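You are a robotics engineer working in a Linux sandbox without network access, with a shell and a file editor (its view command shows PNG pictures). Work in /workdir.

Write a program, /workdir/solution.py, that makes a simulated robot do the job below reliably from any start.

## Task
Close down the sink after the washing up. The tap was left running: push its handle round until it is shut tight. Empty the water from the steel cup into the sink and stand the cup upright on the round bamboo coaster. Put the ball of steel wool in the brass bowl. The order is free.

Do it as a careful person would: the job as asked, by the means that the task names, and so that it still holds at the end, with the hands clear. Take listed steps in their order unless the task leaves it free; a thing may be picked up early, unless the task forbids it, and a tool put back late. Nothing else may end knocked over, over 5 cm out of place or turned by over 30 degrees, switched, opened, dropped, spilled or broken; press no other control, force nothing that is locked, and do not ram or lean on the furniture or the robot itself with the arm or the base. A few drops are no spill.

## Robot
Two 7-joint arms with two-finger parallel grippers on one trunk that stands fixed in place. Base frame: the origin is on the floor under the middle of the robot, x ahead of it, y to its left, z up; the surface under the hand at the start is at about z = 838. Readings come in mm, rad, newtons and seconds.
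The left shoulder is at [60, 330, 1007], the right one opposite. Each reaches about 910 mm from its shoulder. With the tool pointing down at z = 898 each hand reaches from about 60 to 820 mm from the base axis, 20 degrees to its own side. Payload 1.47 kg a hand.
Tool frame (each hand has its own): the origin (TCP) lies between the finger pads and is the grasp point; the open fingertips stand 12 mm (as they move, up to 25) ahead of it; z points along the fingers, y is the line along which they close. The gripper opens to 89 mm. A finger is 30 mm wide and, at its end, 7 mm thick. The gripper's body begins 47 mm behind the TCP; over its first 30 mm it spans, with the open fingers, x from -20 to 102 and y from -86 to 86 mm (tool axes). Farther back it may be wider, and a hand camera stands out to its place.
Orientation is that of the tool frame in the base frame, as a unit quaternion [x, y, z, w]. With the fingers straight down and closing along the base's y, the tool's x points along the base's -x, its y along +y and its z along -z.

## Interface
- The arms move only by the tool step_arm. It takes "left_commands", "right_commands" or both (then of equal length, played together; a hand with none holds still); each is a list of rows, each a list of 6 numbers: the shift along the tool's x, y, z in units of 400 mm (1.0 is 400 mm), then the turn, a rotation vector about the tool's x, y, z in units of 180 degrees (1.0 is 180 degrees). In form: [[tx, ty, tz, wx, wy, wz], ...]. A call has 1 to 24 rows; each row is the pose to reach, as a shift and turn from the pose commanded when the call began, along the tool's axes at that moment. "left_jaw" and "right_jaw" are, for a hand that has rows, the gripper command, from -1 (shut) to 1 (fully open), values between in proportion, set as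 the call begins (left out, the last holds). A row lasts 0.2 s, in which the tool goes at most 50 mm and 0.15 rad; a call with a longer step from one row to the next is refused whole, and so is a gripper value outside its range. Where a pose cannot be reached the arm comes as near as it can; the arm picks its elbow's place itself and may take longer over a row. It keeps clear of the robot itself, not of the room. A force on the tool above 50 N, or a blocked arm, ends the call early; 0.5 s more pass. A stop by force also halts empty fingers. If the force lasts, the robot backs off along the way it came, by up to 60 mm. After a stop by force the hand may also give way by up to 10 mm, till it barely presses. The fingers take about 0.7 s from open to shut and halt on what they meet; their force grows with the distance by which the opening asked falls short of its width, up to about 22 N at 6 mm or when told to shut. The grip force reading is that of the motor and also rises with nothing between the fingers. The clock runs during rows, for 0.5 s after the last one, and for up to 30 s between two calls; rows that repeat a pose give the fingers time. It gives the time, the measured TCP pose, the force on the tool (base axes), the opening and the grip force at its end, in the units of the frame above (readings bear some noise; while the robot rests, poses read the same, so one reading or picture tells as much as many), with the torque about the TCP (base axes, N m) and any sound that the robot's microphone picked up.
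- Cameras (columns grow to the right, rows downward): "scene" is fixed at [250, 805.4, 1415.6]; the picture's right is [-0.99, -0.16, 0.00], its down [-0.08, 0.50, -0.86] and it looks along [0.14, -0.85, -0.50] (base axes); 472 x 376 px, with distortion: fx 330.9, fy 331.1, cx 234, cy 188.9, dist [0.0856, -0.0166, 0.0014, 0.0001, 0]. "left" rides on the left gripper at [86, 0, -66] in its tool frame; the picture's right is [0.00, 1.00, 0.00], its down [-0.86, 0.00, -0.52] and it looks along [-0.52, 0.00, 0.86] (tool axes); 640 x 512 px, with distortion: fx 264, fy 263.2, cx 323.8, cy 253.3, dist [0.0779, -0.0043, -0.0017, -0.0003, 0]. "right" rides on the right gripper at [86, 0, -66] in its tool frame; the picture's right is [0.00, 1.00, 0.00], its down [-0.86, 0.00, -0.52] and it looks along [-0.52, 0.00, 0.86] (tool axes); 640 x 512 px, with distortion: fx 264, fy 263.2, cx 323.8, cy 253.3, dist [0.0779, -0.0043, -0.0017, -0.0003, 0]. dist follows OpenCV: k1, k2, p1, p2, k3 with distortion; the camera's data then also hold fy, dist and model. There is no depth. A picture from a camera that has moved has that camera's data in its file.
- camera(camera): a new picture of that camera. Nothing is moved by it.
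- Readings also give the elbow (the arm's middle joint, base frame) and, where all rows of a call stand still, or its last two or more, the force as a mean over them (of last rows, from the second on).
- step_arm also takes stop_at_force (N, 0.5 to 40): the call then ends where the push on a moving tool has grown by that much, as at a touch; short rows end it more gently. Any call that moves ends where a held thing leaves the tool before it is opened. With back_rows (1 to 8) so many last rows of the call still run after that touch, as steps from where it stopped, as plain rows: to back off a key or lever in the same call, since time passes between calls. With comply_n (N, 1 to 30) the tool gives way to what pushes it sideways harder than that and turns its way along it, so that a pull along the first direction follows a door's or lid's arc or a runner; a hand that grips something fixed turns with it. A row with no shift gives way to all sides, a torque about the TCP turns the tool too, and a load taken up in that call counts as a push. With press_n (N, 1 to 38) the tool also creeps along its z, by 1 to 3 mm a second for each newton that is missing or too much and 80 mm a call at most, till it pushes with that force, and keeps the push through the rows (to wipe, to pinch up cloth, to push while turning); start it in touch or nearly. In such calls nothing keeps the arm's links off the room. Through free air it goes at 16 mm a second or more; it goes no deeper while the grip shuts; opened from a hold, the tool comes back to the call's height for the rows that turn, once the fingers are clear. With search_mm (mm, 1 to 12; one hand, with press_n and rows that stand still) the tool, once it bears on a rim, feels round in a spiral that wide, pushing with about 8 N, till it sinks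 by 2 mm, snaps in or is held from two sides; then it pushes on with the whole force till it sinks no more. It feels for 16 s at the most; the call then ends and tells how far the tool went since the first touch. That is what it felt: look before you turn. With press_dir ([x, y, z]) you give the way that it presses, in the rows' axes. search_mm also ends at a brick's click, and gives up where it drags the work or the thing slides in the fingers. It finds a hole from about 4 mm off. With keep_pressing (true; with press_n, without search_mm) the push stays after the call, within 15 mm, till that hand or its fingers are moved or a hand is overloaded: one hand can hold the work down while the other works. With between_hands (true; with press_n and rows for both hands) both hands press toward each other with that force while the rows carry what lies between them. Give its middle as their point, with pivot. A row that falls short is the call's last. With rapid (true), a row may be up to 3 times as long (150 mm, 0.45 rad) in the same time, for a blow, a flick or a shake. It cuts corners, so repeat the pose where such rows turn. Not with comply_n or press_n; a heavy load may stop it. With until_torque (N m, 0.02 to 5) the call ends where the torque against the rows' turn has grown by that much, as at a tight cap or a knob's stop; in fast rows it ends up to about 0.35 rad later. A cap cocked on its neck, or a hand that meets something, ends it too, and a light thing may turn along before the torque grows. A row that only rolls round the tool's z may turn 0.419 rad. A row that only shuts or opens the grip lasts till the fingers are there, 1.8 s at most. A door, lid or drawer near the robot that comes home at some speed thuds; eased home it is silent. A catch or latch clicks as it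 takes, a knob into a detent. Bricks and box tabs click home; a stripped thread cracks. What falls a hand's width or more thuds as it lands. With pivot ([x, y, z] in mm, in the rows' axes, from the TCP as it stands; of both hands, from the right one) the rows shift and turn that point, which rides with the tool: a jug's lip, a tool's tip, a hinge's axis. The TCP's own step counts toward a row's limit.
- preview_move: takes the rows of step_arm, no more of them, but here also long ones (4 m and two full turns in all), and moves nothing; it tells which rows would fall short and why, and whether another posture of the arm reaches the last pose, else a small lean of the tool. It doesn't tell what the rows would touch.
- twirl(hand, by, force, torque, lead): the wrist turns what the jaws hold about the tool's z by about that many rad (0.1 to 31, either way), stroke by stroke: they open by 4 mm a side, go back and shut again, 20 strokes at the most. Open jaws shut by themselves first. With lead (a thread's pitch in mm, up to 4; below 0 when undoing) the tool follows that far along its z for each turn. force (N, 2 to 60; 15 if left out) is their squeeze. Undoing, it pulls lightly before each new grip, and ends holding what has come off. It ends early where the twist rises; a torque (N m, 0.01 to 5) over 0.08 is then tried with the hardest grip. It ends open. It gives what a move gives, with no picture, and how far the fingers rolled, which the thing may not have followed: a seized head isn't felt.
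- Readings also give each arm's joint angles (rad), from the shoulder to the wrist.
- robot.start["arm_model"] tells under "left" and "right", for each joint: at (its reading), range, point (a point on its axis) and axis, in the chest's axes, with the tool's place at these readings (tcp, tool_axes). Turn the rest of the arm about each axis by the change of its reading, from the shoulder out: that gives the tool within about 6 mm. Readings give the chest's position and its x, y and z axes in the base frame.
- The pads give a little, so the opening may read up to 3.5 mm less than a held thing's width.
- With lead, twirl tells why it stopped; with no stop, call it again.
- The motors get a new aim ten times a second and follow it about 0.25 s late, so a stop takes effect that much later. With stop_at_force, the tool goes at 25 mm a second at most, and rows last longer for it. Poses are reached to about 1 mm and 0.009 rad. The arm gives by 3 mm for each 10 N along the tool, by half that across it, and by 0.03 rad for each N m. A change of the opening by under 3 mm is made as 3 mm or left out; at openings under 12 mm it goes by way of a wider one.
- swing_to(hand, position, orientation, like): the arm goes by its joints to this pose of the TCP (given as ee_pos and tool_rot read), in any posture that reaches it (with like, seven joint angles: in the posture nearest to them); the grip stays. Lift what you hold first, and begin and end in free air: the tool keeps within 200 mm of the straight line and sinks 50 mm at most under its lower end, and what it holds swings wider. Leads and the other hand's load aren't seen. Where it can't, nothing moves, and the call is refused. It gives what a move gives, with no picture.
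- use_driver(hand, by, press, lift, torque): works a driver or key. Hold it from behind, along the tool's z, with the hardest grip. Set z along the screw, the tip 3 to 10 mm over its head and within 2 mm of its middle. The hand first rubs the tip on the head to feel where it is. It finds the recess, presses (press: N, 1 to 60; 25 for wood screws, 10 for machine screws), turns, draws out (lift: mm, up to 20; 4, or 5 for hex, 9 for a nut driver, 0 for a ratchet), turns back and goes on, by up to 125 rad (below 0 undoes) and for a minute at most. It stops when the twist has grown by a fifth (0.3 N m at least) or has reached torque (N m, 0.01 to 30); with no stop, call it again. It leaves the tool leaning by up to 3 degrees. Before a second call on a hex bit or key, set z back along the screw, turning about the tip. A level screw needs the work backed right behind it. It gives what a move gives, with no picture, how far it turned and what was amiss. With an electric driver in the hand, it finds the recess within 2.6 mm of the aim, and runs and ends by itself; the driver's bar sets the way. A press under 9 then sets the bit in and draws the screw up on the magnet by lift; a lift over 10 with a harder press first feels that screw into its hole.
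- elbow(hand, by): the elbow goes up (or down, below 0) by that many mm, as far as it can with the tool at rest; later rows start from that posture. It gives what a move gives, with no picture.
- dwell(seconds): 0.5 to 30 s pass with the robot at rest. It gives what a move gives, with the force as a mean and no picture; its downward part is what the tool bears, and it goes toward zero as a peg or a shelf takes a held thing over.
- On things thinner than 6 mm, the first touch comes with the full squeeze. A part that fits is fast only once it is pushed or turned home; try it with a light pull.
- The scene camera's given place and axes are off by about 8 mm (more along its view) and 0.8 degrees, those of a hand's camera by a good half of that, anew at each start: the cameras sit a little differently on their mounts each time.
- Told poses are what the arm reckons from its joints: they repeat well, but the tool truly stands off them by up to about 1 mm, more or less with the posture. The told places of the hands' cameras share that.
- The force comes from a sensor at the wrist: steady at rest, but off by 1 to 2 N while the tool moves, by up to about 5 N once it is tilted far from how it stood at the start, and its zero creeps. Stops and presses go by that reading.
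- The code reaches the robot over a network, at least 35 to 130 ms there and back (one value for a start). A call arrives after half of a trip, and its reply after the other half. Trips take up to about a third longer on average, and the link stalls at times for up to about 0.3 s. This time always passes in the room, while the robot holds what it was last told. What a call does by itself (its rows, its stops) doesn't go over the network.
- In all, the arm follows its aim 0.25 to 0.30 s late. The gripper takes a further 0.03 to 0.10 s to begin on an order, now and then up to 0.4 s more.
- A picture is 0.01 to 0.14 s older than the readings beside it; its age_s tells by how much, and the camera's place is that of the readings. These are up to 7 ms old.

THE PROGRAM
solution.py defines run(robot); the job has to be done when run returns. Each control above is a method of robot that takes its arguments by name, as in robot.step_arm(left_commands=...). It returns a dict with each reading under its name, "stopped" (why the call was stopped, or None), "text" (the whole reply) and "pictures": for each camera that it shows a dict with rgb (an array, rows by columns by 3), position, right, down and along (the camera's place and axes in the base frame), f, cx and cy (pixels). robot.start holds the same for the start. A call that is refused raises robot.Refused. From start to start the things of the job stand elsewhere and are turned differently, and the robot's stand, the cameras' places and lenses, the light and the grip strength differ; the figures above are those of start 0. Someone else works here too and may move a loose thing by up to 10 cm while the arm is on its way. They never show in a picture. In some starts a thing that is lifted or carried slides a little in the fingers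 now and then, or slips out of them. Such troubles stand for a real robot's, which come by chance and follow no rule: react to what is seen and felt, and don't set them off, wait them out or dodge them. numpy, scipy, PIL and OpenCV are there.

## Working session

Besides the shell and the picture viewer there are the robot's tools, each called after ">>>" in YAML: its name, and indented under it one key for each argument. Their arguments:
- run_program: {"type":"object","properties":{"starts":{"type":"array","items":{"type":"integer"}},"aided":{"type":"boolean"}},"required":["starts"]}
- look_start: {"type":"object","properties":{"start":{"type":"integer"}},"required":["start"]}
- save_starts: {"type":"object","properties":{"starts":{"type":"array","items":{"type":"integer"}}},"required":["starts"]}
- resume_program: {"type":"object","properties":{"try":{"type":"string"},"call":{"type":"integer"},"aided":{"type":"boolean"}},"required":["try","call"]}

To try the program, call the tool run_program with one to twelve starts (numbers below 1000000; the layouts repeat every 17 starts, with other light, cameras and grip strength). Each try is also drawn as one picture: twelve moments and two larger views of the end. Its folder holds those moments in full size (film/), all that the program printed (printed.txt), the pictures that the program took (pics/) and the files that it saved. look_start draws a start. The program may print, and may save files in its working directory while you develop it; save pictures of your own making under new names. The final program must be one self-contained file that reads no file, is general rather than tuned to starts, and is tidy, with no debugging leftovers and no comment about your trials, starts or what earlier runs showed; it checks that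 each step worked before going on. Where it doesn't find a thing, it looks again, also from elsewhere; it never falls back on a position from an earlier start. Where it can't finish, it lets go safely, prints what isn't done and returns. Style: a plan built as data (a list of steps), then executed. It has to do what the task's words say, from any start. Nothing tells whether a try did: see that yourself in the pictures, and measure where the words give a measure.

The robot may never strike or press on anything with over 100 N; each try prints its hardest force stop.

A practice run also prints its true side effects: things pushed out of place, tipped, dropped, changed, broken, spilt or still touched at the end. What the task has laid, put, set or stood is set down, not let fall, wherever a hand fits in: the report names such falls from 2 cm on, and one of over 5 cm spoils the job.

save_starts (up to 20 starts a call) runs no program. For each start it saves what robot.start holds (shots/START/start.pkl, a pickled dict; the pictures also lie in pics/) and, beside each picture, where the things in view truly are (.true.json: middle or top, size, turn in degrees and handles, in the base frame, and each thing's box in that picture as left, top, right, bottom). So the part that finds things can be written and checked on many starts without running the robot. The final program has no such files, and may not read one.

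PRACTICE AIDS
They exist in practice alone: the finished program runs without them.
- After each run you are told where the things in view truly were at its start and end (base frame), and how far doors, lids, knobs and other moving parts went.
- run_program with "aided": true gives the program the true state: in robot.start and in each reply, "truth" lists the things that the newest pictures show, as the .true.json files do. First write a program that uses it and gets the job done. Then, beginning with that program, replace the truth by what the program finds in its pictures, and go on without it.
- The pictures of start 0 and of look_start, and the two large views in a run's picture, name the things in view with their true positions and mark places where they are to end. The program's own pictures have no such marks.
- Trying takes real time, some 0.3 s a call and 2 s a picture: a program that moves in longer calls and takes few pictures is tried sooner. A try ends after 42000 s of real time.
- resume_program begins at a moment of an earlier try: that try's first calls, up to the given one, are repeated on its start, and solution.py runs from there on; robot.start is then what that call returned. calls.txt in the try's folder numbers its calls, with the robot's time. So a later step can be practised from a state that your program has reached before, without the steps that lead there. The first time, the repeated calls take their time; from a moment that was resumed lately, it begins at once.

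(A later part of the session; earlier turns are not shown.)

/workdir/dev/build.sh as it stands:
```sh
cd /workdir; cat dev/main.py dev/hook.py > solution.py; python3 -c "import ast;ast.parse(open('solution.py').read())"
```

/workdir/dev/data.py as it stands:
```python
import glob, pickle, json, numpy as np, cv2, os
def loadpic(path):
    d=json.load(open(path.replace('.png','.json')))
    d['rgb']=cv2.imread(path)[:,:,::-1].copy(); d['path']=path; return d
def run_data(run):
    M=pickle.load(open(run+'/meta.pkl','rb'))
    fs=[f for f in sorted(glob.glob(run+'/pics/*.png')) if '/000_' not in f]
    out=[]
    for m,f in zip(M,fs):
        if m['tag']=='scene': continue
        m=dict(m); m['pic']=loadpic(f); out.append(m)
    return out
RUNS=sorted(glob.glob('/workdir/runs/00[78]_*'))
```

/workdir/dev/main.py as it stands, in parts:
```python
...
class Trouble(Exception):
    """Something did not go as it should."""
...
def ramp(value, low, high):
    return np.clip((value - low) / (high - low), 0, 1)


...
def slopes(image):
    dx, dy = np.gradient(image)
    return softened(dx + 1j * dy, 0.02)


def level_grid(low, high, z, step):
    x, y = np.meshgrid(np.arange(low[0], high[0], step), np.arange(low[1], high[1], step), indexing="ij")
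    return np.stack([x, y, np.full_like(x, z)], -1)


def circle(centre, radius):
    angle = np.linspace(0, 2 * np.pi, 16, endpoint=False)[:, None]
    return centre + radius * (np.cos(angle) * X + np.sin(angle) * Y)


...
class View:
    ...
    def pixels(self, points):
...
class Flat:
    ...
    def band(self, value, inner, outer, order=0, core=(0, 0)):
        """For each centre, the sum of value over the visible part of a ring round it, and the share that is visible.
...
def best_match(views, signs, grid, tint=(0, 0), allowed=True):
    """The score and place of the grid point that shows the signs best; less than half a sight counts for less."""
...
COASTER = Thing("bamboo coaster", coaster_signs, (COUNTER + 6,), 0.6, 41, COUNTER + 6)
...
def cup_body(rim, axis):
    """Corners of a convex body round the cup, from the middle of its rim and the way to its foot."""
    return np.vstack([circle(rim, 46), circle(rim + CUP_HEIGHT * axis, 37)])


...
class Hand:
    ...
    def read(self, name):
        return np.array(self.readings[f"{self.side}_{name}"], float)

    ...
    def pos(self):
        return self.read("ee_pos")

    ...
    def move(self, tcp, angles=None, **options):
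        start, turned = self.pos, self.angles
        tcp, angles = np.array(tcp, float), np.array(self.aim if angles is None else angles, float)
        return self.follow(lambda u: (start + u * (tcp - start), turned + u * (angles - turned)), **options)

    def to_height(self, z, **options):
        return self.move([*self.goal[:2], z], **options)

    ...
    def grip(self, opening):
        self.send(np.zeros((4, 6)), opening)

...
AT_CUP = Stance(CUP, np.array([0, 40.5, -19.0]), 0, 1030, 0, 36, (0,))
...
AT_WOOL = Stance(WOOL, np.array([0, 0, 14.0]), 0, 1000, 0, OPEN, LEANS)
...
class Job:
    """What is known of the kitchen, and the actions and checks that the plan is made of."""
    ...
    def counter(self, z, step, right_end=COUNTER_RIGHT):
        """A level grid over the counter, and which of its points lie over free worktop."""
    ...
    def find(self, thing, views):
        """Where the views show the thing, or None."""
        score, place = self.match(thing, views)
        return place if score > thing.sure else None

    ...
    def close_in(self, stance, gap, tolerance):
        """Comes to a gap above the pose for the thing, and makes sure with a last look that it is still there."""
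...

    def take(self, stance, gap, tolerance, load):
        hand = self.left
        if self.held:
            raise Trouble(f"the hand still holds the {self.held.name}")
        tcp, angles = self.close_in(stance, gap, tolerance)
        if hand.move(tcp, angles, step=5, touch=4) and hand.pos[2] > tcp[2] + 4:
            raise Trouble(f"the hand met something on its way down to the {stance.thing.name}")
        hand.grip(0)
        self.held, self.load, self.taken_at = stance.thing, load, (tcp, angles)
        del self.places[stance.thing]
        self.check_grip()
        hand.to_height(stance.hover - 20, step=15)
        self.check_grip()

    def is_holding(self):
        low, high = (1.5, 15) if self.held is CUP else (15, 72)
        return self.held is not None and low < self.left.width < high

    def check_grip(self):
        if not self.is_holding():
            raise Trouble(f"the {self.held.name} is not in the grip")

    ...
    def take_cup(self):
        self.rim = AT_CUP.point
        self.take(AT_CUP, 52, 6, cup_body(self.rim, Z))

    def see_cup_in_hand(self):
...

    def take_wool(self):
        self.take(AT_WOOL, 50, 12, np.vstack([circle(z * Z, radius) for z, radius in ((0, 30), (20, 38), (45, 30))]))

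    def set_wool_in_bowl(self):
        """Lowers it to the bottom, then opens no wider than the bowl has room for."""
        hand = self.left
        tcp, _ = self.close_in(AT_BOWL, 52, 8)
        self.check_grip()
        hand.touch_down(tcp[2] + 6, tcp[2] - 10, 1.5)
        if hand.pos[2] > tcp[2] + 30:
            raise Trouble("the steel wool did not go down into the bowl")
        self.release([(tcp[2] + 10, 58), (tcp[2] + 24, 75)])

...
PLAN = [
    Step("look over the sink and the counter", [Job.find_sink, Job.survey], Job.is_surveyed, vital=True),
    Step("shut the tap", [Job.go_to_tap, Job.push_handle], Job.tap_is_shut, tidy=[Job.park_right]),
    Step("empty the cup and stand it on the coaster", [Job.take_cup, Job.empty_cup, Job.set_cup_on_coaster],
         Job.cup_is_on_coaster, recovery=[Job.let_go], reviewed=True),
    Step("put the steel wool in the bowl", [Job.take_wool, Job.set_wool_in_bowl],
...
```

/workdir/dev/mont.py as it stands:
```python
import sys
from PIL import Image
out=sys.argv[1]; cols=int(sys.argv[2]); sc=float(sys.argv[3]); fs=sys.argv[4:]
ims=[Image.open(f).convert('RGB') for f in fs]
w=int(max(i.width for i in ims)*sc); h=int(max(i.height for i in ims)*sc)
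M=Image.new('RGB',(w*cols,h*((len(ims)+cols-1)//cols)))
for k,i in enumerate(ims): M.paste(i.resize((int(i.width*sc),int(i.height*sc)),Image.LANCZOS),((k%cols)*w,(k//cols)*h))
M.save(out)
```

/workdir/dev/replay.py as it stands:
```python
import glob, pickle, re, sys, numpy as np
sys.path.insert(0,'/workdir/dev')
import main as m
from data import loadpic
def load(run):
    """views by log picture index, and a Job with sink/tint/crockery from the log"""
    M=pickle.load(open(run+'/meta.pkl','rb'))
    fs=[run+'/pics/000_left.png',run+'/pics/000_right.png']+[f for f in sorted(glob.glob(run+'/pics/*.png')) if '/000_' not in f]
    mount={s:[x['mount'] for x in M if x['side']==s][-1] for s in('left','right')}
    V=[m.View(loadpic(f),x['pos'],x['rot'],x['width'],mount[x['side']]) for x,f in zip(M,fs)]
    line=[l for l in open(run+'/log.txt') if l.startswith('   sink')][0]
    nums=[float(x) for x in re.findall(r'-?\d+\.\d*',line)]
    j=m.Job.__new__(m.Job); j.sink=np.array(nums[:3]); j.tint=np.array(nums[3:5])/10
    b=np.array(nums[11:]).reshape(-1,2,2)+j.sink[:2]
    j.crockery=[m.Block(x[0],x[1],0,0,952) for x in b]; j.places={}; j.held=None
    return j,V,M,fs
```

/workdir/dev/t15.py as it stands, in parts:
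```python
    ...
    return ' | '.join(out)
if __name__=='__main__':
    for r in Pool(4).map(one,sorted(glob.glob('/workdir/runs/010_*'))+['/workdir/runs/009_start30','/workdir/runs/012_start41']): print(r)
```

```bash
cd /workdir && python3 - <<'EOF'
p='dev/main.py'; s=open(p).read()
def between(a,b,new):
    global s
    i=s.index(a); k=s.index(b,i) if b else len(s); s=s[:i]+new+s[k:]
def rep(a,b):
    global s
    assert s.count(a)==1,(a,s.count(a)); s=s.replace(a,b)
between("    def take(self, stance","    def is_holding",'''    def reach_for(self, stance, gap, tolerance):
        hand = self.left
        if self.held:
            raise Trouble(f"the hand still holds the {self.held.name}")
        self.taken_at = tcp, angles = self.close_in(stance, gap, tolerance)
        if hand.move(tcp, angles, step=5, touch=4) and hand.pos[2] > tcp[2] + 4:
            raise Trouble(f"the hand met something on its way down to the {stance.thing.name}")

    def lift(self, stance, load):
        """Grips firmly and rises; load gives the corners of the thing in the tool's frame."""
        self.left.grip(0)
        self.held, self.load = stance.thing, load
        del self.places[stance.thing]
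        self.check_grip()
        self.left.to_height(stance.hover - 20, step=15)
        self.check_grip()

''')
rep('''        self.rim = AT_CUP.point
        self.take(AT_CUP, 52, 6, cup_body(self.rim, Z))
''','''        self.reach_for(AT_CUP, 52, 6)
        self.rim = AT_CUP.point
        self.lift(AT_CUP, cup_body(self.rim, Z))
''')
between("    def take_wool(self):","    def set_wool_in_bowl",'''    def take_wool(self):
        """Raises it a little in a light grip first, since the fingers reach ahead as they shut and would ram it down."""
        self.reach_for(AT_WOOL, 50, 12)
        self.left.grip(56)
        self.left.to_height(self.left.pos[2] + 10, step=5)
        self.lift(AT_WOOL, np.vstack([circle(z * Z, radius) for z, radius in ((0, 30), (20, 38), (45, 30))]))

''')
open(p,'w').write(s)
EOF
sh dev/build.sh; cat >> solution.py <<'EOF'

# ---- fault injection: the first set-down misses the coaster
_set=Job.set_cup_on_coaster; _tf=Job.tcp_for; _state={'n':0,'off':np.zeros(3)}
def _set2(j):
    _state['n']+=1
    if _state['n']==1:
        k=int(round(j.places[COASTER][0]))
        d=[18,28,45,62][k%4]; a=np.random.default_rng(k).uniform(0,6.28)
        _state['off']=d*np.array([np.cos(a),np.sin(a),0]); print('injected',_state['off'],d)
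    else: _state['off']=np.zeros(3)
    _set(j)
def _tf2(j,s,a): return _tf(j,s,a)+(_state['off'] if s.thing is COASTER else 0)
Job.tcp_for=_tf2
PLAN[2].actions[2]=_set2
EOF
```

```text
(no output)
```

>>> run_program:
  starts: [35,37,40,42]

```text
start 35: the program ran to its end; ended at 405 s after 242 calls; force stops 0; side effects: none; picture: runs/017_start35/film.png
truly, at the start (base frame, mm): kitchen tap middle [695.0, -212.0, 1033.0], turned to 55.0 degrees (shut 0.0, open 90.0); steel cup middle [330.0, 100.0, 891.0], turned 173.0 degrees; steel sink middle [510.0, -205.0, 755.0], turned -90.0 degrees; bamboo coaster middle [363.0, 465.0, 841.0], turned 21.0 degrees; steel scourer middle [566.0, 117.0, 855.0], turned -76.0 degrees; bell metal bowl middle [450.0, 242.0, 861.0], turned -145.0 degrees; kitchen light switch middle [91.0, -694.0, 1262.0], turned to 22.0 degrees (shut 0.0, open 22.0); yard light switch middle [59.0, -694.0, 1264.0], turned to 0.0 degrees (shut 0.0, open 22.0); exhaust fan switch middle [27.0, -694.0, 1264.0], turned to 0.0 degrees (shut 0.0, open 22.0); wash shed light switch middle [-5.0, -694.0, 1262.0], turned to 22.0 degrees (shut 0.0, open 22.0)
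truly, at the end (base frame, mm): kitchen tap middle [692.0, -205.0, 1033.0], turned to -0.0 degrees (shut 0.0, open 90.0); steel cup middle [398.0, 510.0, 895.0], turned -55.0 degrees; steel sink middle [510.0, -205.0, 755.0], turned -90.0 degrees; bamboo coaster middle [363.0, 465.0, 841.0], turned 21.0 degrees; steel scourer middle [450.0, 243.0, 865.0], turned -66.0 degrees; bell metal bowl middle [450.0, 242.0, 861.0], turned -145.0 degrees; kitchen light switch middle [91.0, -694.0, 1262.0], turned to 22.0 degrees (shut 0.0, open 22.0); yard light switch middle [59.0, -694.0, 1264.0], turned to 0.0 degrees (shut 0.0, open 22.0); white mug middle [577.0, 420.0, 887.0], turned 80.0 degrees; sponge middle [688.0, 155.0, 938.0]; exhaust fan switch middle [27.0, -694.0, 1264.0], turned to 0.0 degrees (shut 0.0, open 22.0); kitchen left window bolt middle [721.0, 82.0, 1128.0], slid to 32.0 (shut 0.0, open 32.0); wash shed light switch middle [-5.0, -694.0, 1262.0], turned to 22.0 degrees (shut 0.0, open 22.0); dish soap dispenser middle [688.0, 155.0, 882.0], turned -90.0 degrees; white mug middle [674.0, 408.0, 887.0], turned -50.0 degrees; white mug middle [570.0, 541.0, 887.0], turned 90.0 degrees
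truly, parts that move: kitchen tap turns from 0 (shut) to 90 (open) degrees: 55 at the start, -0 to 55 on the way, -0 at the end; kitchen light switch turns from 0 (shut) to 22 (open) degrees: 22 at the start, 22 to 22 on the way, 22 at the end; yard light switch turns from 0 (shut) to 22 (open) degrees: 0 at the start, 0 to 0 on the way, 0 at the end; exhaust fan switch turns from 0 (shut) to 22 (open) degrees: 0 at the start, 0 to 0 on the way, 0 at the end; wash shed light switch turns from 0 (shut) to 22 (open) degrees: 22 at the start, 22 to 22 on the way, 22 at the end; kitchen left window bolt slides from 0 (shut) to 32 (open) mm: 32 at the start, 32 to 32 on the way, 32 at the end; kitchen right window bolt slides from 0 (shut) to 32 (open) mm: 32 at the start, 32 to 32 on the way, 32 at the end; kitchen right window turns from 0 (shut) to 85 (open) degrees: 0 at the start, 0 to 0 on the way, 0 at the end
injected [28.  35.2  0. ] 45
Trouble: the steel cup was not found.
Trouble: the steel cup was not found.
Trouble: the steel cup was not found.
Trouble: the steel cup was not found.
Trouble: the steel cup was not found.
Trouble: the steel cup was not found.
Trouble: the steel cup was not found.
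Not done: empty the cup and stand it on the coaster.

start 37: the program ran to its end; ended at 242 s after 140 calls; force stops 0; side effects: none; picture: runs/017_start37/film.png
truly, at the start (base frame, mm): kitchen tap middle [795.0, -262.0, 1033.0], turned to 55.0 degrees (shut 0.0, open 90.0); steel cup middle [457.0, 83.0, 891.0], turned -42.0 degrees; steel sink middle [610.0, -255.0, 755.0], turned -90.0 degrees; bamboo coaster middle [385.0, 244.0, 841.0], turned -126.0 degrees; steel scourer middle [657.0, 24.0, 855.0], turned -86.0 degrees; bell metal bowl middle [489.0, 389.0, 861.0], turned 8.0 degrees; kitchen light switch middle [191.0, -744.0, 1262.0], turned to 22.0 degrees (shut 0.0, open 22.0); yard light switch middle [159.0, -744.0, 1264.0], turned to 0.0 degrees (shut 0.0, open 22.0); exhaust fan switch middle [127.0, -744.0, 1264.0], turned to 0.0 degrees (shut 0.0, open 22.0); wash shed light switch middle [95.0, -744.0, 1262.0], turned to 22.0 degrees (shut 0.0, open 22.0)
truly, at the end (base frame, mm): kitchen tap middle [792.0, -255.0, 1033.0], turned to -0.0 degrees (shut 0.0, open 90.0); steel cup middle [388.0, 244.0, 897.0], turned -25.0 degrees; steel sink middle [610.0, -255.0, 755.0], turned -90.0 degrees; bamboo coaster middle [385.0, 244.0, 841.0], turned -126.0 degrees; steel scourer middle [487.0, 387.0, 865.0], turned -18.0 degrees; bell metal bowl middle [490.0, 389.0, 861.0], turned 8.0 degrees; kitchen light switch middle [191.0, -744.0, 1262.0], turned to 22.0 degrees (shut 0.0, open 22.0); yard light switch middle [159.0, -744.0, 1264.0], turned to 0.0 degrees (shut 0.0, open 22.0); exhaust fan switch middle [127.0, -744.0, 1264.0], turned to 0.0 degrees (shut 0.0, open 22.0); wash shed light switch middle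 [95.0, -744.0, 1262.0], turned to 22.0 degrees (shut 0.0, open 22.0); white mug middle [677.0, 370.0, 887.0], turned 80.0 degrees; sponge middle [788.0, 106.0, 938.0]; kitchen left window bolt middle [821.0, 32.0, 1128.0], slid to 32.0 (shut 0.0, open 32.0); dish soap dispenser middle [788.0, 105.0, 882.0], turned -90.0 degrees; white mug middle [774.0, 358.0, 887.0], turned -50.0 degrees; white mug middle [670.0, 491.0, 887.0], turned 90.0 degrees
truly, parts that move: kitchen tap turns from 0 (shut) to 90 (open) degrees: 55 at the start, -0 to 55 on the way, -0 at the end; kitchen light switch turns from 0 (shut) to 22 (open) degrees: 22 at the start, 22 to 22 on the way, 22 at the end; yard light switch turns from 0 (shut) to 22 (open) degrees: 0 at the start, 0 to 0 on the way, 0 at the end; exhaust fan switch turns from 0 (shut) to 22 (open) degrees: 0 at the start, 0 to 0 on the way, 0 at the end; wash shed light switch turns from 0 (shut) to 22 (open) degrees: 22 at the start, 22 to 22 on the way, 22 at the end; kitchen left window bolt slides from 0 (shut) to 32 (open) mm: 32 at the start, 32 to 32 on the way, 32 at the end; kitchen right window bolt slides from 0 (shut) to 32 (open) mm: 32 at the start, 32 to 32 on the way, 32 at the end; kitchen right window turns from 0 (shut) to 85 (open) degrees: 0 at the start, 0 to 0 on the way, 0 at the end
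injected [-12.4  25.1   0. ] 28
Trouble: the left hand did not get to its goal (out of reach).
Trouble: the left hand did not get to its goal (out of reach).
All done.

start 40: the program ran to its end; ended at 181 s after 108 calls; force stops 0; side effects: none; picture: runs/017_start40/film.png
truly, at the start (base frame, mm): kitchen tap middle [745.0, -212.0, 1033.0], turned to 55.0 degrees (shut 0.0, open 90.0); steel cup middle [366.0, 127.0, 891.0], turned -57.0 degrees; steel sink middle [560.0, -205.0, 755.0], turned -90.0 degrees; bamboo coaster middle [391.0, 458.0, 841.0], turned -22.0 degrees; steel scourer middle [499.0, 92.0, 855.0], turned 66.0 degrees; bell metal bowl middle [545.0, 231.0, 861.0], turned -89.0 degrees; kitchen light switch middle [141.0, -694.0, 1262.0], turned to 22.0 degrees (shut 0.0, open 22.0); yard light switch middle [109.0, -694.0, 1264.0], turned to 0.0 degrees (shut 0.0, open 22.0); exhaust fan switch middle [77.0, -694.0, 1264.0], turned to 0.0 degrees (shut 0.0, open 22.0); kitchen left window bolt middle [771.0, 82.0, 1128.0], slid to 32.0 (shut 0.0, open 32.0); kitchen right window bolt middle [771.0, -21.0, 1128.0], slid to 32.0 (shut 0.0, open 32.0)
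truly, at the end (base frame, mm): kitchen tap middle [742.0, -205.0, 1033.0], turned to -0.0 degrees (shut 0.0, open 90.0); steel cup middle [393.0, 458.0, 897.0], turned -26.0 degrees; steel sink middle [560.0, -205.0, 755.0], turned -90.0 degrees; bamboo coaster middle [391.0, 458.0, 841.0], turned -21.0 degrees; steel scourer middle [544.0, 233.0, 865.0], turned 57.0 degrees; bell metal bowl middle [544.0, 232.0, 861.0], turned -89.0 degrees; kitchen light switch middle [141.0, -694.0, 1262.0], turned to 22.0 degrees (shut 0.0, open 22.0); yard light switch middle [109.0, -694.0, 1264.0], turned to 0.0 degrees (shut 0.0, open 22.0); exhaust fan switch middle [77.0, -694.0, 1264.0], turned to 0.0 degrees (shut 0.0, open 22.0); white mug middle [627.0, 420.0, 887.0], turned 80.0 degrees; wash shed light switch middle [45.0, -694.0, 1262.0], turned to 22.0 degrees (shut 0.0, open 22.0); sponge middle [738.0, 155.0, 938.0]; kitchen left window bolt middle [771.0, 82.0, 1128.0], slid to 32.0 (shut 0.0, open 32.0); dish soap dispenser middle [738.0, 155.0, 882.0], turned -90.0 degrees; white mug middle [724.0, 408.0, 887.0], turned -50.0 degrees; white mug middle [620.0, 540.0, 887.0], turned 90.0 degrees
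truly, parts that move: kitchen tap turns from 0 (shut) to 90 (open) degrees: 55 at the start, -0 to 55 on the way, -0 at the end; kitchen light switch turns from 0 (shut) to 22 (open) degrees: 22 at the start, 22 to 22 on the way, 22 at the end; yard light switch turns from 0 (shut) to 22 (open) degrees: 0 at the start, 0 to 0 on the way, 0 at the end; exhaust fan switch turns from 0 (shut) to 22 (open) degrees: 0 at the start, 0 to 0 on the way, 0 at the end; kitchen left window bolt slides from 0 (shut) to 32 (open) mm: 32 at the start, 32 to 32 on the way, 32 at the end; kitchen right window bolt slides from 0 (shut) to 32 (open) mm: 32 at the start, 32 to 32 on the way, 32 at the end; kitchen right window turns from 0 (shut) to 85 (open) degrees: 0 at the start, 0 to 0 on the way, 0 at the end; wash shed light switch turns from 0 (shut) to 22 (open) degrees: 22 at the start, 22 to 22 on the way, 22 at the end
injected [-0.2 18.   0. ] 18
All done.

start 42: the program ran to its end; ended at 405 s after 243 calls; force stops 0; side effects: none; picture: runs/017_start42/film.png
truly, at the start (base frame, mm): kitchen tap middle [745.0, -212.0, 1033.0], turned to 55.0 degrees (shut 0.0, open 90.0); steel cup middle [455.0, 100.0, 891.0], turned -29.0 degrees; steel sink middle [560.0, -205.0, 755.0], turned -90.0 degrees; bamboo coaster middle [478.0, 478.0, 841.0], turned -16.0 degrees; steel scourer middle [602.0, 129.0, 855.0], turned -55.0 degrees; bell metal bowl middle [495.0, 357.0, 861.0], turned -173.0 degrees; kitchen light switch middle [141.0, -694.0, 1262.0], turned to 22.0 degrees (shut 0.0, open 22.0); yard light switch middle [109.0, -694.0, 1264.0], turned to 0.0 degrees (shut 0.0, open 22.0); exhaust fan switch middle [77.0, -694.0, 1264.0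], turned to 0.0 degrees (shut 0.0, open 22.0); kitchen left window bolt middle [771.0, 82.0, 1128.0], slid to 32.0 (shut 0.0, open 32.0)
truly, at the end (base frame, mm): kitchen tap middle [742.0, -205.0, 1033.0], turned to -0.0 degrees (shut 0.0, open 90.0); steel cup middle [428.0, 492.0, 896.0], turned 1.0 degrees; steel sink middle [560.0, -205.0, 755.0], turned -90.0 degrees; bamboo coaster middle [478.0, 478.0, 841.0], turned -16.0 degrees; steel scourer middle [497.0, 357.0, 865.0], turned -26.0 degrees; bell metal bowl middle [494.0, 358.0, 861.0], turned -173.0 degrees; kitchen light switch middle [141.0, -694.0, 1262.0], turned to 22.0 degrees (shut 0.0, open 22.0); yard light switch middle [109.0, -694.0, 1264.0], turned to 0.0 degrees (shut 0.0, open 22.0); exhaust fan switch middle [77.0, -694.0, 1264.0], turned to 0.0 degrees (shut 0.0, open 22.0); white mug middle [627.0, 420.0, 887.0], turned 80.0 degrees; wash shed light switch middle [45.0, -694.0, 1262.0], turned to 22.0 degrees (shut 0.0, open 22.0); sponge middle [738.0, 155.0, 938.0]; kitchen left window bolt middle [771.0, 82.0, 1128.0], slid to 32.0 (shut 0.0, open 32.0); dish soap dispenser middle [738.0, 155.0, 882.0], turned -90.0 degrees; white mug middle [724.0, 408.0, 887.0], turned -50.0 degrees; white mug middle [620.0, 540.0, 887.0], turned 90.0 degrees
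truly, parts that move: kitchen tap turns from 0 (shut) to 90 (open) degrees: 55 at the start, -0 to 55 on the way, -0 at the end; kitchen light switch turns from 0 (shut) to 22 (open) degrees: 22 at the start, 22 to 22 on the way, 22 at the end; yard light switch turns from 0 (shut) to 22 (open) degrees: 0 at the start, 0 to 0 on the way, 0 at the end; exhaust fan switch turns from 0 (shut) to 22 (open) degrees: 0 at the start, 0 to 0 on the way, 0 at the end; kitchen left window bolt slides from 0 (shut) to 32 (open) mm: 32 at the start, 32 to 32 on the way, 32 at the end; kitchen right window bolt slides from 0 (shut) to 32 (open) mm: 32 at the start, 32 to 32 on the way, 32 at the end; kitchen right window turns from 0 (shut) to 85 (open) degrees: 0 at the start, 0 to 0 on the way, 0 at the end; wash shed light switch turns from 0 (shut) to 22 (open) degrees: 22 at the start, 22 to 22 on the way, 22 at the end
injected [-42.   16.1   0. ] 45
Trouble: the steel cup was not found.
Trouble: the steel cup was not found.
Trouble: the steel cup was not found.
Trouble: the steel cup was not found.
Trouble: the steel cup was not found.
Trouble: the steel cup was not found.
Trouble: the steel cup was not found.
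Not done: empty the cup and stand it on the coaster.
```

```bash
cd /workdir && awk '/jaw 30/{f=1} f' runs/017_start37/log.txt | cut -c1-330 | grep -v "NO$" | head -75; python3 - <<'EOF'
import glob,pickle,numpy as np
for r in sorted(glob.glob('runs/00[4-8]_*')):
    try: M=pickle.load(open(r+'/meta.pkl','rb'))
    except Exception as e: continue
    print(r, list(M[0].keys()) if r.endswith('18') else '')
EOF
```

```text
99.1 l 4 [394.  235.7 930.7] [30.7  0.  -0.1] w 30.5 F [0.4 0.  0.1] jaw 30   
101.0 l 6 [394.  235.3 991.1] [30.7  0.   0. ] w 30.5 F [0.2 0.2 0.1]    
102.2 l 3 [ 393.7  236.  1029.7] [30.4  0.   0. ] w 88.8 F [0.2 0.1 0.3] jaw 89.0   
   picture 19
     match steel cup 1 0.72 [373. 269. 949.] 
     match bamboo coaster 1 0.67 [385. 245. 844.] 
   angles steel cup [34.  0.  0.] room 64
103.8 l 3 [ 395.8  235.8 1029.7] [34.  -0.1 -0.1] w 88.8 F [0.2 0.2 0.1]    
   picture 20
     match steel cup 1 0.72 [373. 269. 949.] 
     match brass bowl 1 0.66 [725.5  99.5 884. ] 
     match steel wool 1 0.77 [637.  38. 862.] 
   angles steel cup [34.  0.  0.] room 64
105.6 l 3 [ 395.6  234.8 1029.6] [34.  -0.1 -0.1] w 88.8 F [ 0.3  0.2 -0.2]    
107.1 l 4 [396.1 236.  982.2] [34.   0.1 -0.1] w 35.6 F [ 0.2  0.2 -0.2] jaw 36   
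   picture 21
     match steel cup 1 0.53 [373. 269. 949.] 
110.5 l 13 [396.  235.2 930.2] [33.8  0.2  0.1] w 35.6 F [0.3 0.1 0. ]  4  
112.3 l 4 [395.9 235.3 930.6] [33.8 -0.1  0.2] w 8.1 F [0.5 0.2 0.6] jaw 0   
114.5 l 8 [ 394.9  235.1 1009.8] [33.9 -0.1 -0.1] w 7.6 F [ 0.3  0.3 -1.2]    
   picture 22
   rim [  2.8  40.  -19. ] 0.5
   angles bamboo coaster [30.3  0.   0. ] room 145
116.6 l 5 [468.8 248.2 999.1] [30.5  0.2  0.4] w 7.6 F [ 0.1  0.4 -1.3]    
   picture 23
     match bamboo coaster 1 0.99 [385.  243.5 844. ] 
     match steel wool 1 0.75 [640.  38. 862.] 
   angles bamboo coaster [30.1  0.   0. ] room 146
   picture 24
   rim [  2.7  39.8 -19. ] 0.52
119.0 l 5 [ 406.9  209.6 1000. ] [30.5 -0.2 -0.3] w 7.6 F [ 0.2  0.2 -1.1]    
120.6 l 5 [407.7 210.6 959.8] [30.5  0.1 -0.1] w 7.6 F [ 0.2  0.1 -0.9]    
123.7 l 17 [407.6 210.4 931.3] [30.3  0.1 -0.1] w 7.6 F [ 0.4 -0.1 -1. ]  2 stopped in row 13 (left hand): the force 
125.3 l 4 [407.7 210.3 931.3] [30.3  0.1 -0.1] w 30.5 F [0.4 0.  0.3] jaw 30   
127.2 l 6 [407.4 211.  991.2] [30.3  0.1 -0.1] w 30.5 F [ 0.4  0.4 -0.2]    
128.4 l 3 [ 407.2  210.2 1030. ] [30.3  0.2  0.1] w 88.8 F [0.2 0.2 0.1] jaw 89.0   
   picture 25
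     match steel cup 1 0.70 [386.5 243.5 949. ] 
   angles steel wool [28.3 10.   0. ] room 47
131.3 l 9 [638.1  36.5 999.2] [28.2  9.7 -0.2] w 88.8 F [ 0.4  0.3 -0.1]    
   picture 26
     match steel wool 1 0.86 [658.   24.5 862. ] 
   angles steel wool [27.9 10.   0. ] room 31
133.2 l 3 [ 655.2   23.5 1000. ] [27.8 10.1  0.1] w 88.8 F [0.4 0.3 0.3]    
   picture 27
     match steel wool 1 0.87 [658.  26. 862.] 
   angles steel wool [28.1 10.   0. ] room 31
135.1 l 3 [ 656.5   24.3 1000.4] [28.2  9.7 -0. ] w 88.8 F [0.4 0.1 0.3]    
136.7 l 5 [656.   25.2 925.9] [27.8 10.1  0.1] w 88.8 F [0.2 0.4 0.2] jaw 89.0   
   picture 28
     match steel wool 1 0.81 [659.5  26.  862. ] 
140.1 l 13 [656.1  25.3 875.3] [27.8 10.1  0.1] w 88.8 F [0.2 0.1 0.2]  4  
142.4 l 4 [656.5  25.4 876.7] [27.9 10.2  0.3] w 58.1 F [0.1 0.7 3.3] jaw 56   
144.1 l 5 [655.   25.2 885.5] [27.7 10.  -0.5] w 58.1 F [0.4 0.4 0.1]    
145.7 l 4 [655.   25.3 885.2] [27.8 10.  -0.5] w 47.5 F [0.4 0.4 0. ] jaw 0   
148.1 l 9 [656.3  24.6 980.4] [28.3  9.7 -0. ] w 45.9 F [ 0.3  0.2 -0.1]    
   angles brass bowl [175.9 -20.    0. ] room -19
150.1 l 6 [ 634.6   35.3 1070.3] [27.8  9.7  0. ] w 45.9 F [0.3 0.3 0. ]    
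152.7 l 16 [ 646.6   56.3 1068.7] [70.   1.5  0.2] w 45.9 F [-0.1  0.6 -0.3]    ['left hand out of reach, approached as far as the arm can: row 10 (row 10: the arm is stretched; short by 4.0 mm and 0.087 rad)']
155.4 l 10 [ 656.3   23.9 1000.2] [28.   9.9  0.5] w 45.9 F [0.5 0.3 0.2]    
159.6 l 18 [656.   24.5 954.6] [28. 10.  0.] w 45.9 F [0.2 0.2 0.1]  2  
163.8 l 18 [656.4  24.7 909.5] [28.1  9.9  0.5] w 45.9 F [0.1 0.4 0.3]  2  
167.3 l 18 [656.1  25.3 876.7] [28.1 10.   0. ] w 45.9 F [0.2 0.5 0.8]  2 stopped in row 15 (left hand): the force 
169.2 l 4 [655.7  25.4 876.2] [27.9 10.1 -0.1] w 88.3 F [0.4 0.3 0. ] jaw 89.0   
171.0 l 6 [655.6  24.4 937.4] [27.9 10.   0. ] w 88.3 F [0.  0.  0.4]    
172.6 l 5 [ 656.7   25.1 1028.6] [28.2 10.1 -0.1] w 88.3 F [0.5 0.1 0.1] jaw 89.0   
   picture 29
   angles brass bowl [175.9 -20.    0. ] room -19
174.3 l 4 [ 636.3   35.5 1070.9] [28.2 10.2 -0. ] w 88.3 F [ 0.3  0.  -0.2]    
176.3 l 13 [ 644.    50.1 1069.3] [58.3  3.9  0.1] w 88.3 F [0.2 0.2 0.4]    ['left hand out of reach, approached as far as the arm can: row 6 (row 6: the arm is stretched; short by 3.0 mm and 0.052 rad)']
   picture 30
     match steel wool 1 0.88 [658.   24.5 862. ] 
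   angles steel wool [27.9 10.   0. ] room 31
178.7 l 7 [ 654.9   23.2 1000.3] [27.9 10.1 -0.1] w 88.3 F [0.3 0.4 0.4]    
   picture 31
runs/005_start7 
runs/006_start7 
runs/007_start12 
runs/007_start7 
runs/007_start9 
runs/008_start18 ['tag', 'side', 'truth', 'pos', 'rot', 'width', 't', 'force']
runs/008_start19 
runs/008_start20 
runs/008_start21 
runs/008_start22 
runs/008_start23 
runs/008_start25 
runs/008_start27 
```

```bash
cd /workdir && python3 - <<'EOF'
import glob,pickle,numpy as np
for r in sorted(glob.glob('runs/00[78]_*')):
    M=pickle.load(open(r+'/meta.pkl','rb'))
    tr={}
    for m in M:
        for t in (m.get('truth') or []):
            n=t['name'].split()[-1]
            if n in('cup','coaster','bowl','scourer'):
                c=np.array(t['centre'],float)
                if c[2]<(893 if n=='cup' else 862) and (n not in tr or np.linalg.norm(tr[n][-1][1]-c)>12): tr.setdefault(n,[]).append((round(m['t']),c))
    print(r,{n:[(t,c.tolist()) for t,c in v] for n,v in tr.items() if len(v)>1})
EOF
for r in runs/009_* runs/010_* runs/013_*; do echo -n "$r: "; grep -c "picture" $r/log.txt; done | tr '\n' ' '
```

```text
runs/009_start28: 20 runs/009_start30: 28 runs/010_start31: 35 runs/010_start32: 30 runs/010_start33: 28 runs/010_start34: 28 runs/010_start41: 36 runs/010_start45: 37 runs/013_start35: 28 runs/013_start36: 35 runs/013_start37: 29 runs/013_start38: 28 runs/013_start39: 28 runs/013_start40: 28 runs/013_start42: 28 runs/013_start45: 28 Traceback (most recent call last):
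  File "<stdin>", line 7, in <module>
TypeError: string indices must be integers, not 'str'
```

```bash
cd /workdir && python3 - <<'EOF'
import glob,pickle,numpy as np
for r in sorted(glob.glob('runs/00[78]_*')):
    M=pickle.load(open(r+'/meta.pkl','rb'))
    tr={}
    for m in M:
        T=m.get('truth') or {}
        for name,t in T.items():
            n=name.split()[-1]
            if n in('cup','coaster','bowl','scourer'):
                c=np.array(t['centre'] if isinstance(t,dict) else t,float)
                if c[2]<(893 if n=='cup' else 862) and (n not in tr or np.linalg.norm(tr[n][-1][1]-c)>12): tr.setdefault(n,[]).append((round(m['t']),c))
    print(r,{n:[(t,c.tolist()) for t,c in v] for n,v in tr.items() if len(v)>1})
EOF
```

```text
runs/007_start12 {}
runs/007_start7 {}
runs/007_start9 {}
runs/008_start18 {}
runs/008_start19 {}
runs/008_start20 {}
runs/008_start21 {'cup': [(3, [380.0, 122.0, 891.0]), (105, [399.0, 285.0, 881.0])]}
runs/008_start22 {}
runs/008_start23 {}
runs/008_start25 {}
runs/008_start27 {}
```

```bash
cd /workdir && for s in 35 42; do awk '/jaw 30/{f=1} f' runs/017_start$s/log.txt | cut -c1-100 | grep "match\|picture" | head -24 | tr '\n' ';' | tr -s ' '; echo; done; ls runs/017_start35/pics | grep png | sed -n '19,24p'
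```

```text
 picture 19; match steel cup 1 0.43 [400.5 514. 949. ] NO; picture 20; match steel cup 1 0.43 [402. 514. 949.] NO; picture 21; match steel cup 1 0.38 [403.5 512.5 943. ] NO; picture 22; picture 23; match steel cup 1 0.32 [406.5 518.5 949. ] NO; picture 24; match steel cup 1 0.33 [441. 584.5 949. ] NO; picture 25; match steel cup 1 0.33 [361.5 124. 949. ] NO; picture 26; match steel cup 1 0.32 [732. 259. 943.] NO; picture 27; match steel cup 1 0.35 [324. 560.5 943. ] NO; picture 28; match steel cup 1 0.33 [325.5 560.5 943. ] NO; picture 29; match steel cup 1 0.32 [421.5 595. 943. ] NO; picture 30; match steel cup 1 0.31 [421.5 595. 943. ] NO; picture 31;
 picture 19; match steel cup 1 0.31 [421.5 498.5 943. ] NO; picture 20; match steel cup 1 0.31 [421.5 498.5 943. ] NO; picture 21; match steel cup 1 0.43 [417. 495.5 949. ] NO; picture 22; match steel cup 1 0.30 [496.5 303.5 943. ] NO; picture 23; match steel cup 1 0.34 [328.5 53. 949. ] NO; picture 24; picture 25; match steel cup 1 0.39 [393. 105.5 943. ] NO; picture 26; picture 27; match steel cup 1 0.30 [394.5 650. 949. ] NO; picture 28; match steel cup 1 0.31 [630. 155. 943.] NO; picture 29; picture 30; picture 31; match steel cup 1 0.43 [417. 497. 949.] NO; picture 32; match steel cup 1 0.32 [496.5 303.5 943. ] NO;
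064_left.png
065_left.png
074_left.png
075_left.png
078_left.png
080_left.png
```

```bash
cd /workdir && cat > dev/t16.py <<'EOF'
from replay import *
for run,co in (('017_start35',(363,465)),('017_start42',(478,478))):
    j,V,M,fs=load('/workdir/runs/'+run); co=np.array(co,float)
    print(run)
    for k in (19,20,21,22,23,24,25,26,27,28,29):
        out=[]
        for slope,z0 in ((0.13,946),(0.16,947),(0.16,945),(0.1,946)):
            grid=m.level_grid(co-150,co+150,z0,1.5)
            rho=np.linalg.norm(grid[...,:2]-co,axis=-1)
            grid[...,2]-=slope*(rho-72)
            s,p=m.best_match([V[k]],m.cup_signs,grid,j.tint,(50<rho)&(rho<100))
            out.append('%.2f %s'%(s,np.round(p).astype(int)))
        print(k,' | '.join(out))
EOF
cd dev && python3 t16.py; cd .. && python3 dev/mont.py pics/lean.png 2 0.8 runs/017_start35/pics/064_left.png runs/017_start42/pics/064_left.png 2>&1 | tail -1; ls runs/017_start42/pics | grep png | sed -n '19,24p'
```

```text
017_start35
19 0.38 [404 514 947] | 0.58 [404 516 948] | 0.39 [404 514 946] | 0.34 [404 514 947]
20 0.37 [404 514 947] | 0.57 [404 516 948] | 0.39 [404 514 946] | 0.34 [404 514 947]
21 0.57 [404 516 947] | 0.67 [404 514 948] | 0.64 [405 518 946] | 0.44 [404 513 947]
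22 0.22 [330 411 947] | 0.21 [330 411 948] | 0.22 [330 412 947] | 0.25 [416 408 945]
23 0.44 [404 518 947] | 0.61 [404 516 948] | 0.55 [405 519 946] | 0.42 [405 519 946]
24 0.63 [404 516 947] | 0.66 [404 514 948] | 0.62 [404 516 946] | 0.59 [404 516 947]
25 0.54 [404 516 947] | 0.59 [404 516 948] | 0.52 [404 518 946] | 0.51 [404 518 947]
26 0.27 [422 460 948] | 0.25 [422 459 949] | 0.25 [376 416 948] | 0.27 [422 460 947]
27 0.43 [404 516 947] | 0.53 [402 516 948] | 0.50 [404 518 946] | 0.36 [404 518 947]
28 0.46 [404 516 947] | 0.55 [404 516 948] | 0.51 [404 518 946] | 0.36 [404 518 947]
29 0.61 [404 516 947] | 0.72 [404 514 948] | 0.62 [404 516 946] | 0.46 [404 516 947]
017_start42
19 0.48 [416 493 947] | 0.66 [416 493 948] | 0.49 [416 494 946] | 0.45 [416 493 947]
20 0.47 [416 494 947] | 0.65 [416 493 948] | 0.48 [416 494 946] | 0.44 [416 493 947]
21 0.56 [418 496 947] | 0.61 [416 494 948] | 0.56 [418 496 946] | 0.53 [418 496 947]
22 0.26 [451 398 944] | 0.26 [451 398 945] | 0.26 [451 400 943] | 0.26 [452 396 945]
23 0.36 [416 494 947] | 0.48 [416 493 948] | 0.42 [416 496 946] | 0.27 [493 558 945]
24 0.59 [416 494 947] | 0.70 [416 493 948] | 0.66 [416 494 946] | 0.48 [416 494 947]
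25 0.35 [415 496 947] | 0.43 [416 494 948] | 0.43 [416 496 946] | 0.36 [421 493 947]
26 0.25 [560 446 944] | 0.25 [559 445 945] | 0.25 [560 445 942] | 0.25 [560 446 944]
27 0.41 [416 493 947] | 0.59 [416 493 948] | 0.44 [416 494 946] | 0.42 [552 481 946]
28 0.13 [456 391 944] | 0.14 [457 391 944] | 0.14 [457 394 943] | 0.12 [456 388 944]
29 0.00 [379 464 942] | 0.00 [379 464 943] | 0.00 [469 556 944] | 0.00 [379 464 943]
FileNotFoundError: [Errno 2] No such file or directory: 'runs/017_start42/pics/064_left.png'
065_left.png
066_left.png
075_left.png
076_left.png
079_left.png
081_left.png
```

```bash
cd /workdir && cat > dev/t17.py <<'EOF'
from replay import *
from multiprocessing import Pool
import cv2; cv2.setNumThreads(1)
def one(run):
    j,V,M,fs=load(run); out=[run[-8:]]
    cup=j.find(m.CUP,V[2:5])
    # first hover and close look
    ks=[k for k,x in enumerate(M) if x['side']=='left' and k>4][:2]
    for name,vs in (('survey',V[2:5]),('hover',[V[ks[0]]]),('close',[V[ks[1]]])):
        sc=[]
        for z in (939,941,943,945,947):
            grid=m.level_grid(cup[:2]-80,cup[:2]+80,z,1.5)
            sc.append(m.best_match(vs,m.cup_signs,grid,j.tint,np.linalg.norm(grid[...,:2]-cup[:2],axis=-1)<15)[0])
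        out.append(name+' '+' '.join('%2d'%(100*s) for s in sc))
    return ' | '.join(out)
if __name__=='__main__':
    for r in Pool(4).map(one,sorted(glob.glob('/workdir/runs/01[03]_*'))+['/workdir/runs/009_start30']): print(r)
EOF
cd dev && python3 t17.py
```

```text
_start31 | survey 35 58 77 75 54 | hover 14 34 65 76 77 | close 27 22 41 73 81
_start32 | survey 49 69 81 81 67 | hover 18 48 76 76 83 | close 21 26 60 79 77
_start33 | survey 45 72 85 78 60 | hover 39 63 85 86 79 | close 29 49 78 78 57
_start34 | survey 40 69 76 64 49 | hover 33 62 79 73 66 | close 26 46 77 73 47
_start41 | survey 42 64 77 77 59 | hover 16 47 75 81 78 | close 30 27 62 79 81
_start45 | survey 52 72 80 77 57 | hover 27 53 75 76 72 | close 25 35 63 78 67
_start35 | survey 35 65 80 74 59 | hover 16 48 71 81 69 | close 26 23 59 75 69
_start36 | survey 52 72 79 74 64 | hover 34 57 80 83 80 | close 25 42 76 79 75
_start37 | survey 31 60 77 69 49 | hover 16 43 64 80 68 | close 26 31 55 80 68
_start38 | survey 34 57 77 76 58 | hover 19 45 60 78 72 | close 20 26 55 76 73
_start39 | survey 33 63 77 80 66 | hover 13 44 69 79 83 | close 17 29 59 77 74
_start40 | survey 42 68 78 69 54 | hover 13 43 76 78 77 | close 25 36 66 78 65
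_start42 | survey 37 69 75 70 48 | hover 24 53 67 79 69 | close 28 37 58 81 57
_start45 | survey 58 75 82 78 57 | hover 33 60 78 79 65 | close 21 42 74 74 62
_start30 | survey 40 55 74 72 61 | hover 14 43 61 82 79 | close 25 26 50 70 80
```

```bash
cd /workdir/dev && cat > t18.py <<'EOF'
from replay import *
import cv2
j,V,M,fs=load('/workdir/runs/017_start37')
v=V[20]; im=v.rgb.astype(np.uint8)[:,:,::-1].copy()
for p in v.pixels(m.circle(np.array([725.5,99.5,884.]),48.5)): cv2.circle(im,tuple(int(x) for x in p),2,(0,0,255),-1)
cv2.imwrite('../pics/falsebowl.png',im)
EOF
python3 t18.py; cd ..; grep -h "brass bowl [13] " runs/01[0237]_*/log.txt | awk '{print $4, $5}' | sort | uniq -c | awk '{printf "%s:%s x%s  ", $2,$3,$1}'
```

```text
1:0.36 x2  1:0.38 x1  1:0.40 x1  1:0.42 x2  1:0.43 x1  1:0.44 x1  1:0.45 x3  1:0.46 x1  1:0.49 x1  1:0.50 x1  1:0.52 x3  1:0.53 x1  1:0.54 x1  1:0.56 x1  1:0.57 x1  1:0.58 x2  1:0.60 x2  1:0.63 x1  1:0.64 x1  1:0.65 x3  1:0.66 x3  1:0.67 x1  1:0.69 x1  1:0.70 x4  1:0.71 x2  1:0.72 x1  1:0.75 x5  1:0.76 x1  1:0.77 x2  1:0.78 x6  1:0.79 x2  1:0.80 x6  1:0.81 x1  1:0.82 x2  1:0.84 x3  1:0.85 x2  1:0.86 x5  1:0.87 x4  1:0.88 x2  1:0.89 x1  1:0.90 x1  1:0.91 x5  1:0.92 x2  1:0.93 x5  1:0.94 x3  1:0.95 x8  1:0.96 x6  1:0.97 x13  3:0.70 x2  3:0.71 x1  3:0.75 x1  3:0.76 x2  3:0.77 x1  3:0.78 x2  3:0.79 x1  3:0.80 x1  3:0.81 x1  3:0.82 x7  3:0.83 x2  3:0.84 x3  3:0.87 x2  3:0.88 x1  3:0.89 x3  3:0.90 x2  3:0.92 x3  3:0.94 x1  3:0.95 x1  3:0.96 x3  
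```

View /workdir/pics/falsebowl.png

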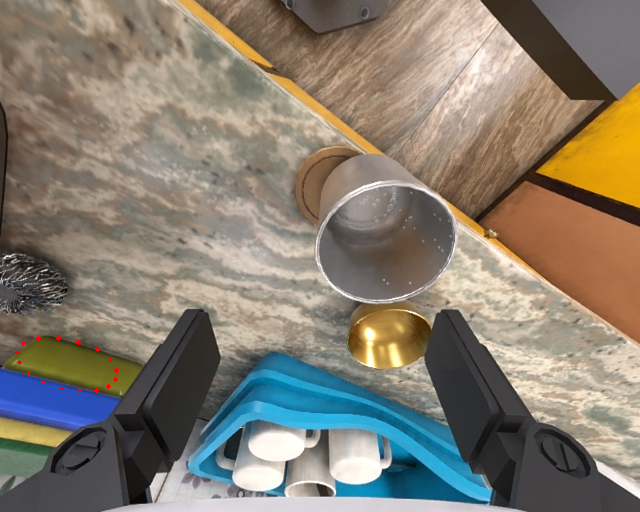

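```bash
cd /workdir/dev && cat > t19.py <<'EOF'
from replay import *
from multiprocessing import Pool
import cv2; cv2.setNumThreads(1)
from main import ramp, slopes
def mk(lo,hi):
    def signs(flat):
        gold = ramp(flat.warm, 0.3, 0.6) * ramp(flat.green, 0.05, 0.13) * (ramp(flat.warm/2-flat.green,lo,hi) if lo is not None else 1)
        return [(0.5, flat.band(-slopes(flat.warm), 47.5, 49.5, 1)),
            (0.5, flat.band(gold, 40, 47)), (-0.5, flat.band(gold, 50, 57))]
    return signs
def one(run):
    j,V,M,fs=load(run)
    bowl=j.find(m.BOWL,V[2:5]); grid,free=j.counter(884,1.5,146)
    d=np.linalg.norm(grid[...,:2]-bowl[:2],axis=-1); out=[run[-8:]]
    for lo,hi in ((None,0),(-0.02,0.04),(0.02,0.08),(0.05,0.12)):
        sg=mk(lo,hi)
        t=[m.best_match(vs,sg,grid,j.tint,d<15)[0] for vs in (V[2:5],V[-3:],V[-4:-3])]
        f=max(m.best_match([v],sg,grid,j.tint,free&(d>70))[0] for v,x in zip(V,M) if x['side']=='left' and x['width']>25 and x['width']not in()) 
        out.append('%.2f %.2f %.2f f %.2f'%(*t,f))
    return ' | '.join(out)
if __name__=='__main__':
    for r in Pool(4).map(one,sorted(glob.glob('/workdir/runs/01[03]_*'))+['/workdir/runs/017_start37']): print(r)
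EOF
time python3 t19.py
```

```text
_start31 | 0.88 0.79 0.78 f 0.43 | 0.88 0.79 0.78 f 0.37 | 0.87 0.79 0.78 f 0.37 | 0.87 0.78 0.78 f 0.37
_start32 | 0.94 0.82 0.84 f 0.55 | 0.94 0.82 0.84 f 0.30 | 0.94 0.82 0.84 f 0.30 | 0.94 0.82 0.84 f 0.30
_start33 | 0.92 0.84 0.86 f 0.55 | 0.92 0.84 0.86 f 0.30 | 0.92 0.84 0.86 f 0.30 | 0.92 0.84 0.86 f 0.30
_start34 | 0.84 0.75 0.75 f 0.54 | 0.83 0.75 0.75 f 0.34 | 0.83 0.75 0.76 f 0.34 | 0.81 0.74 0.75 f 0.34
_start41 | 0.96 0.82 0.86 f 0.46 | 0.96 0.82 0.86 f 0.41 | 0.96 0.82 0.85 f 0.41 | 0.96 0.82 0.85 f 0.41
_start45 | 0.90 0.82 0.87 f 0.45 | 0.90 0.82 0.86 f 0.30 | 0.90 0.81 0.86 f 0.30 | 0.89 0.80 0.85 f 0.31
_start35 | 0.95 0.78 0.77 f 0.49 | 0.95 0.78 0.77 f 0.31 | 0.95 0.78 0.77 f 0.27 | 0.95 0.78 0.77 f 0.27
_start36 | 0.84 0.78 0.84 f 0.59 | 0.84 0.78 0.84 f 0.32 | 0.83 0.78 0.84 f 0.32 | 0.83 0.77 0.83 f 0.32
_start37 | 0.81 0.71 0.82 f 0.56 | 0.81 0.70 0.82 f 0.31 | 0.80 0.70 0.82 f 0.31 | 0.79 0.69 0.81 f 0.31
_start38 | 0.90 0.84 0.80 f 0.40 | 0.90 0.84 0.80 f 0.28 | 0.90 0.84 0.80 f 0.28 | 0.89 0.83 0.80 f 0.28
_start39 | 0.87 0.76 0.80 f 0.44 | 0.87 0.77 0.80 f 0.28 | 0.87 0.77 0.80 f 0.28 | 0.86 0.76 0.79 f 0.28
_start40 | 0.92 0.82 0.86 f 0.44 | 0.92 0.82 0.86 f 0.30 | 0.92 0.82 0.86 f 0.30 | 0.92 0.81 0.86 f 0.30
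_start42 | 0.86 0.76 0.78 f 0.52 | 0.86 0.76 0.78 f 0.38 | 0.86 0.76 0.78 f 0.38 | 0.85 0.75 0.78 f 0.38
_start45 | 0.90 0.81 0.87 f 0.44 | 0.90 0.81 0.87 f 0.30 | 0.89 0.81 0.87 f 0.30 | 0.89 0.80 0.86 f 0.30
_start37 | 0.81 0.70 0.80 f 0.66 | 0.81 0.70 0.80 f 0.36 | 0.80 0.70 0.79 f 0.36 | 0.79 0.69 0.79 f 0.36
real	1m13.664s
user	2m14.319s
sys	0m7.222s
```

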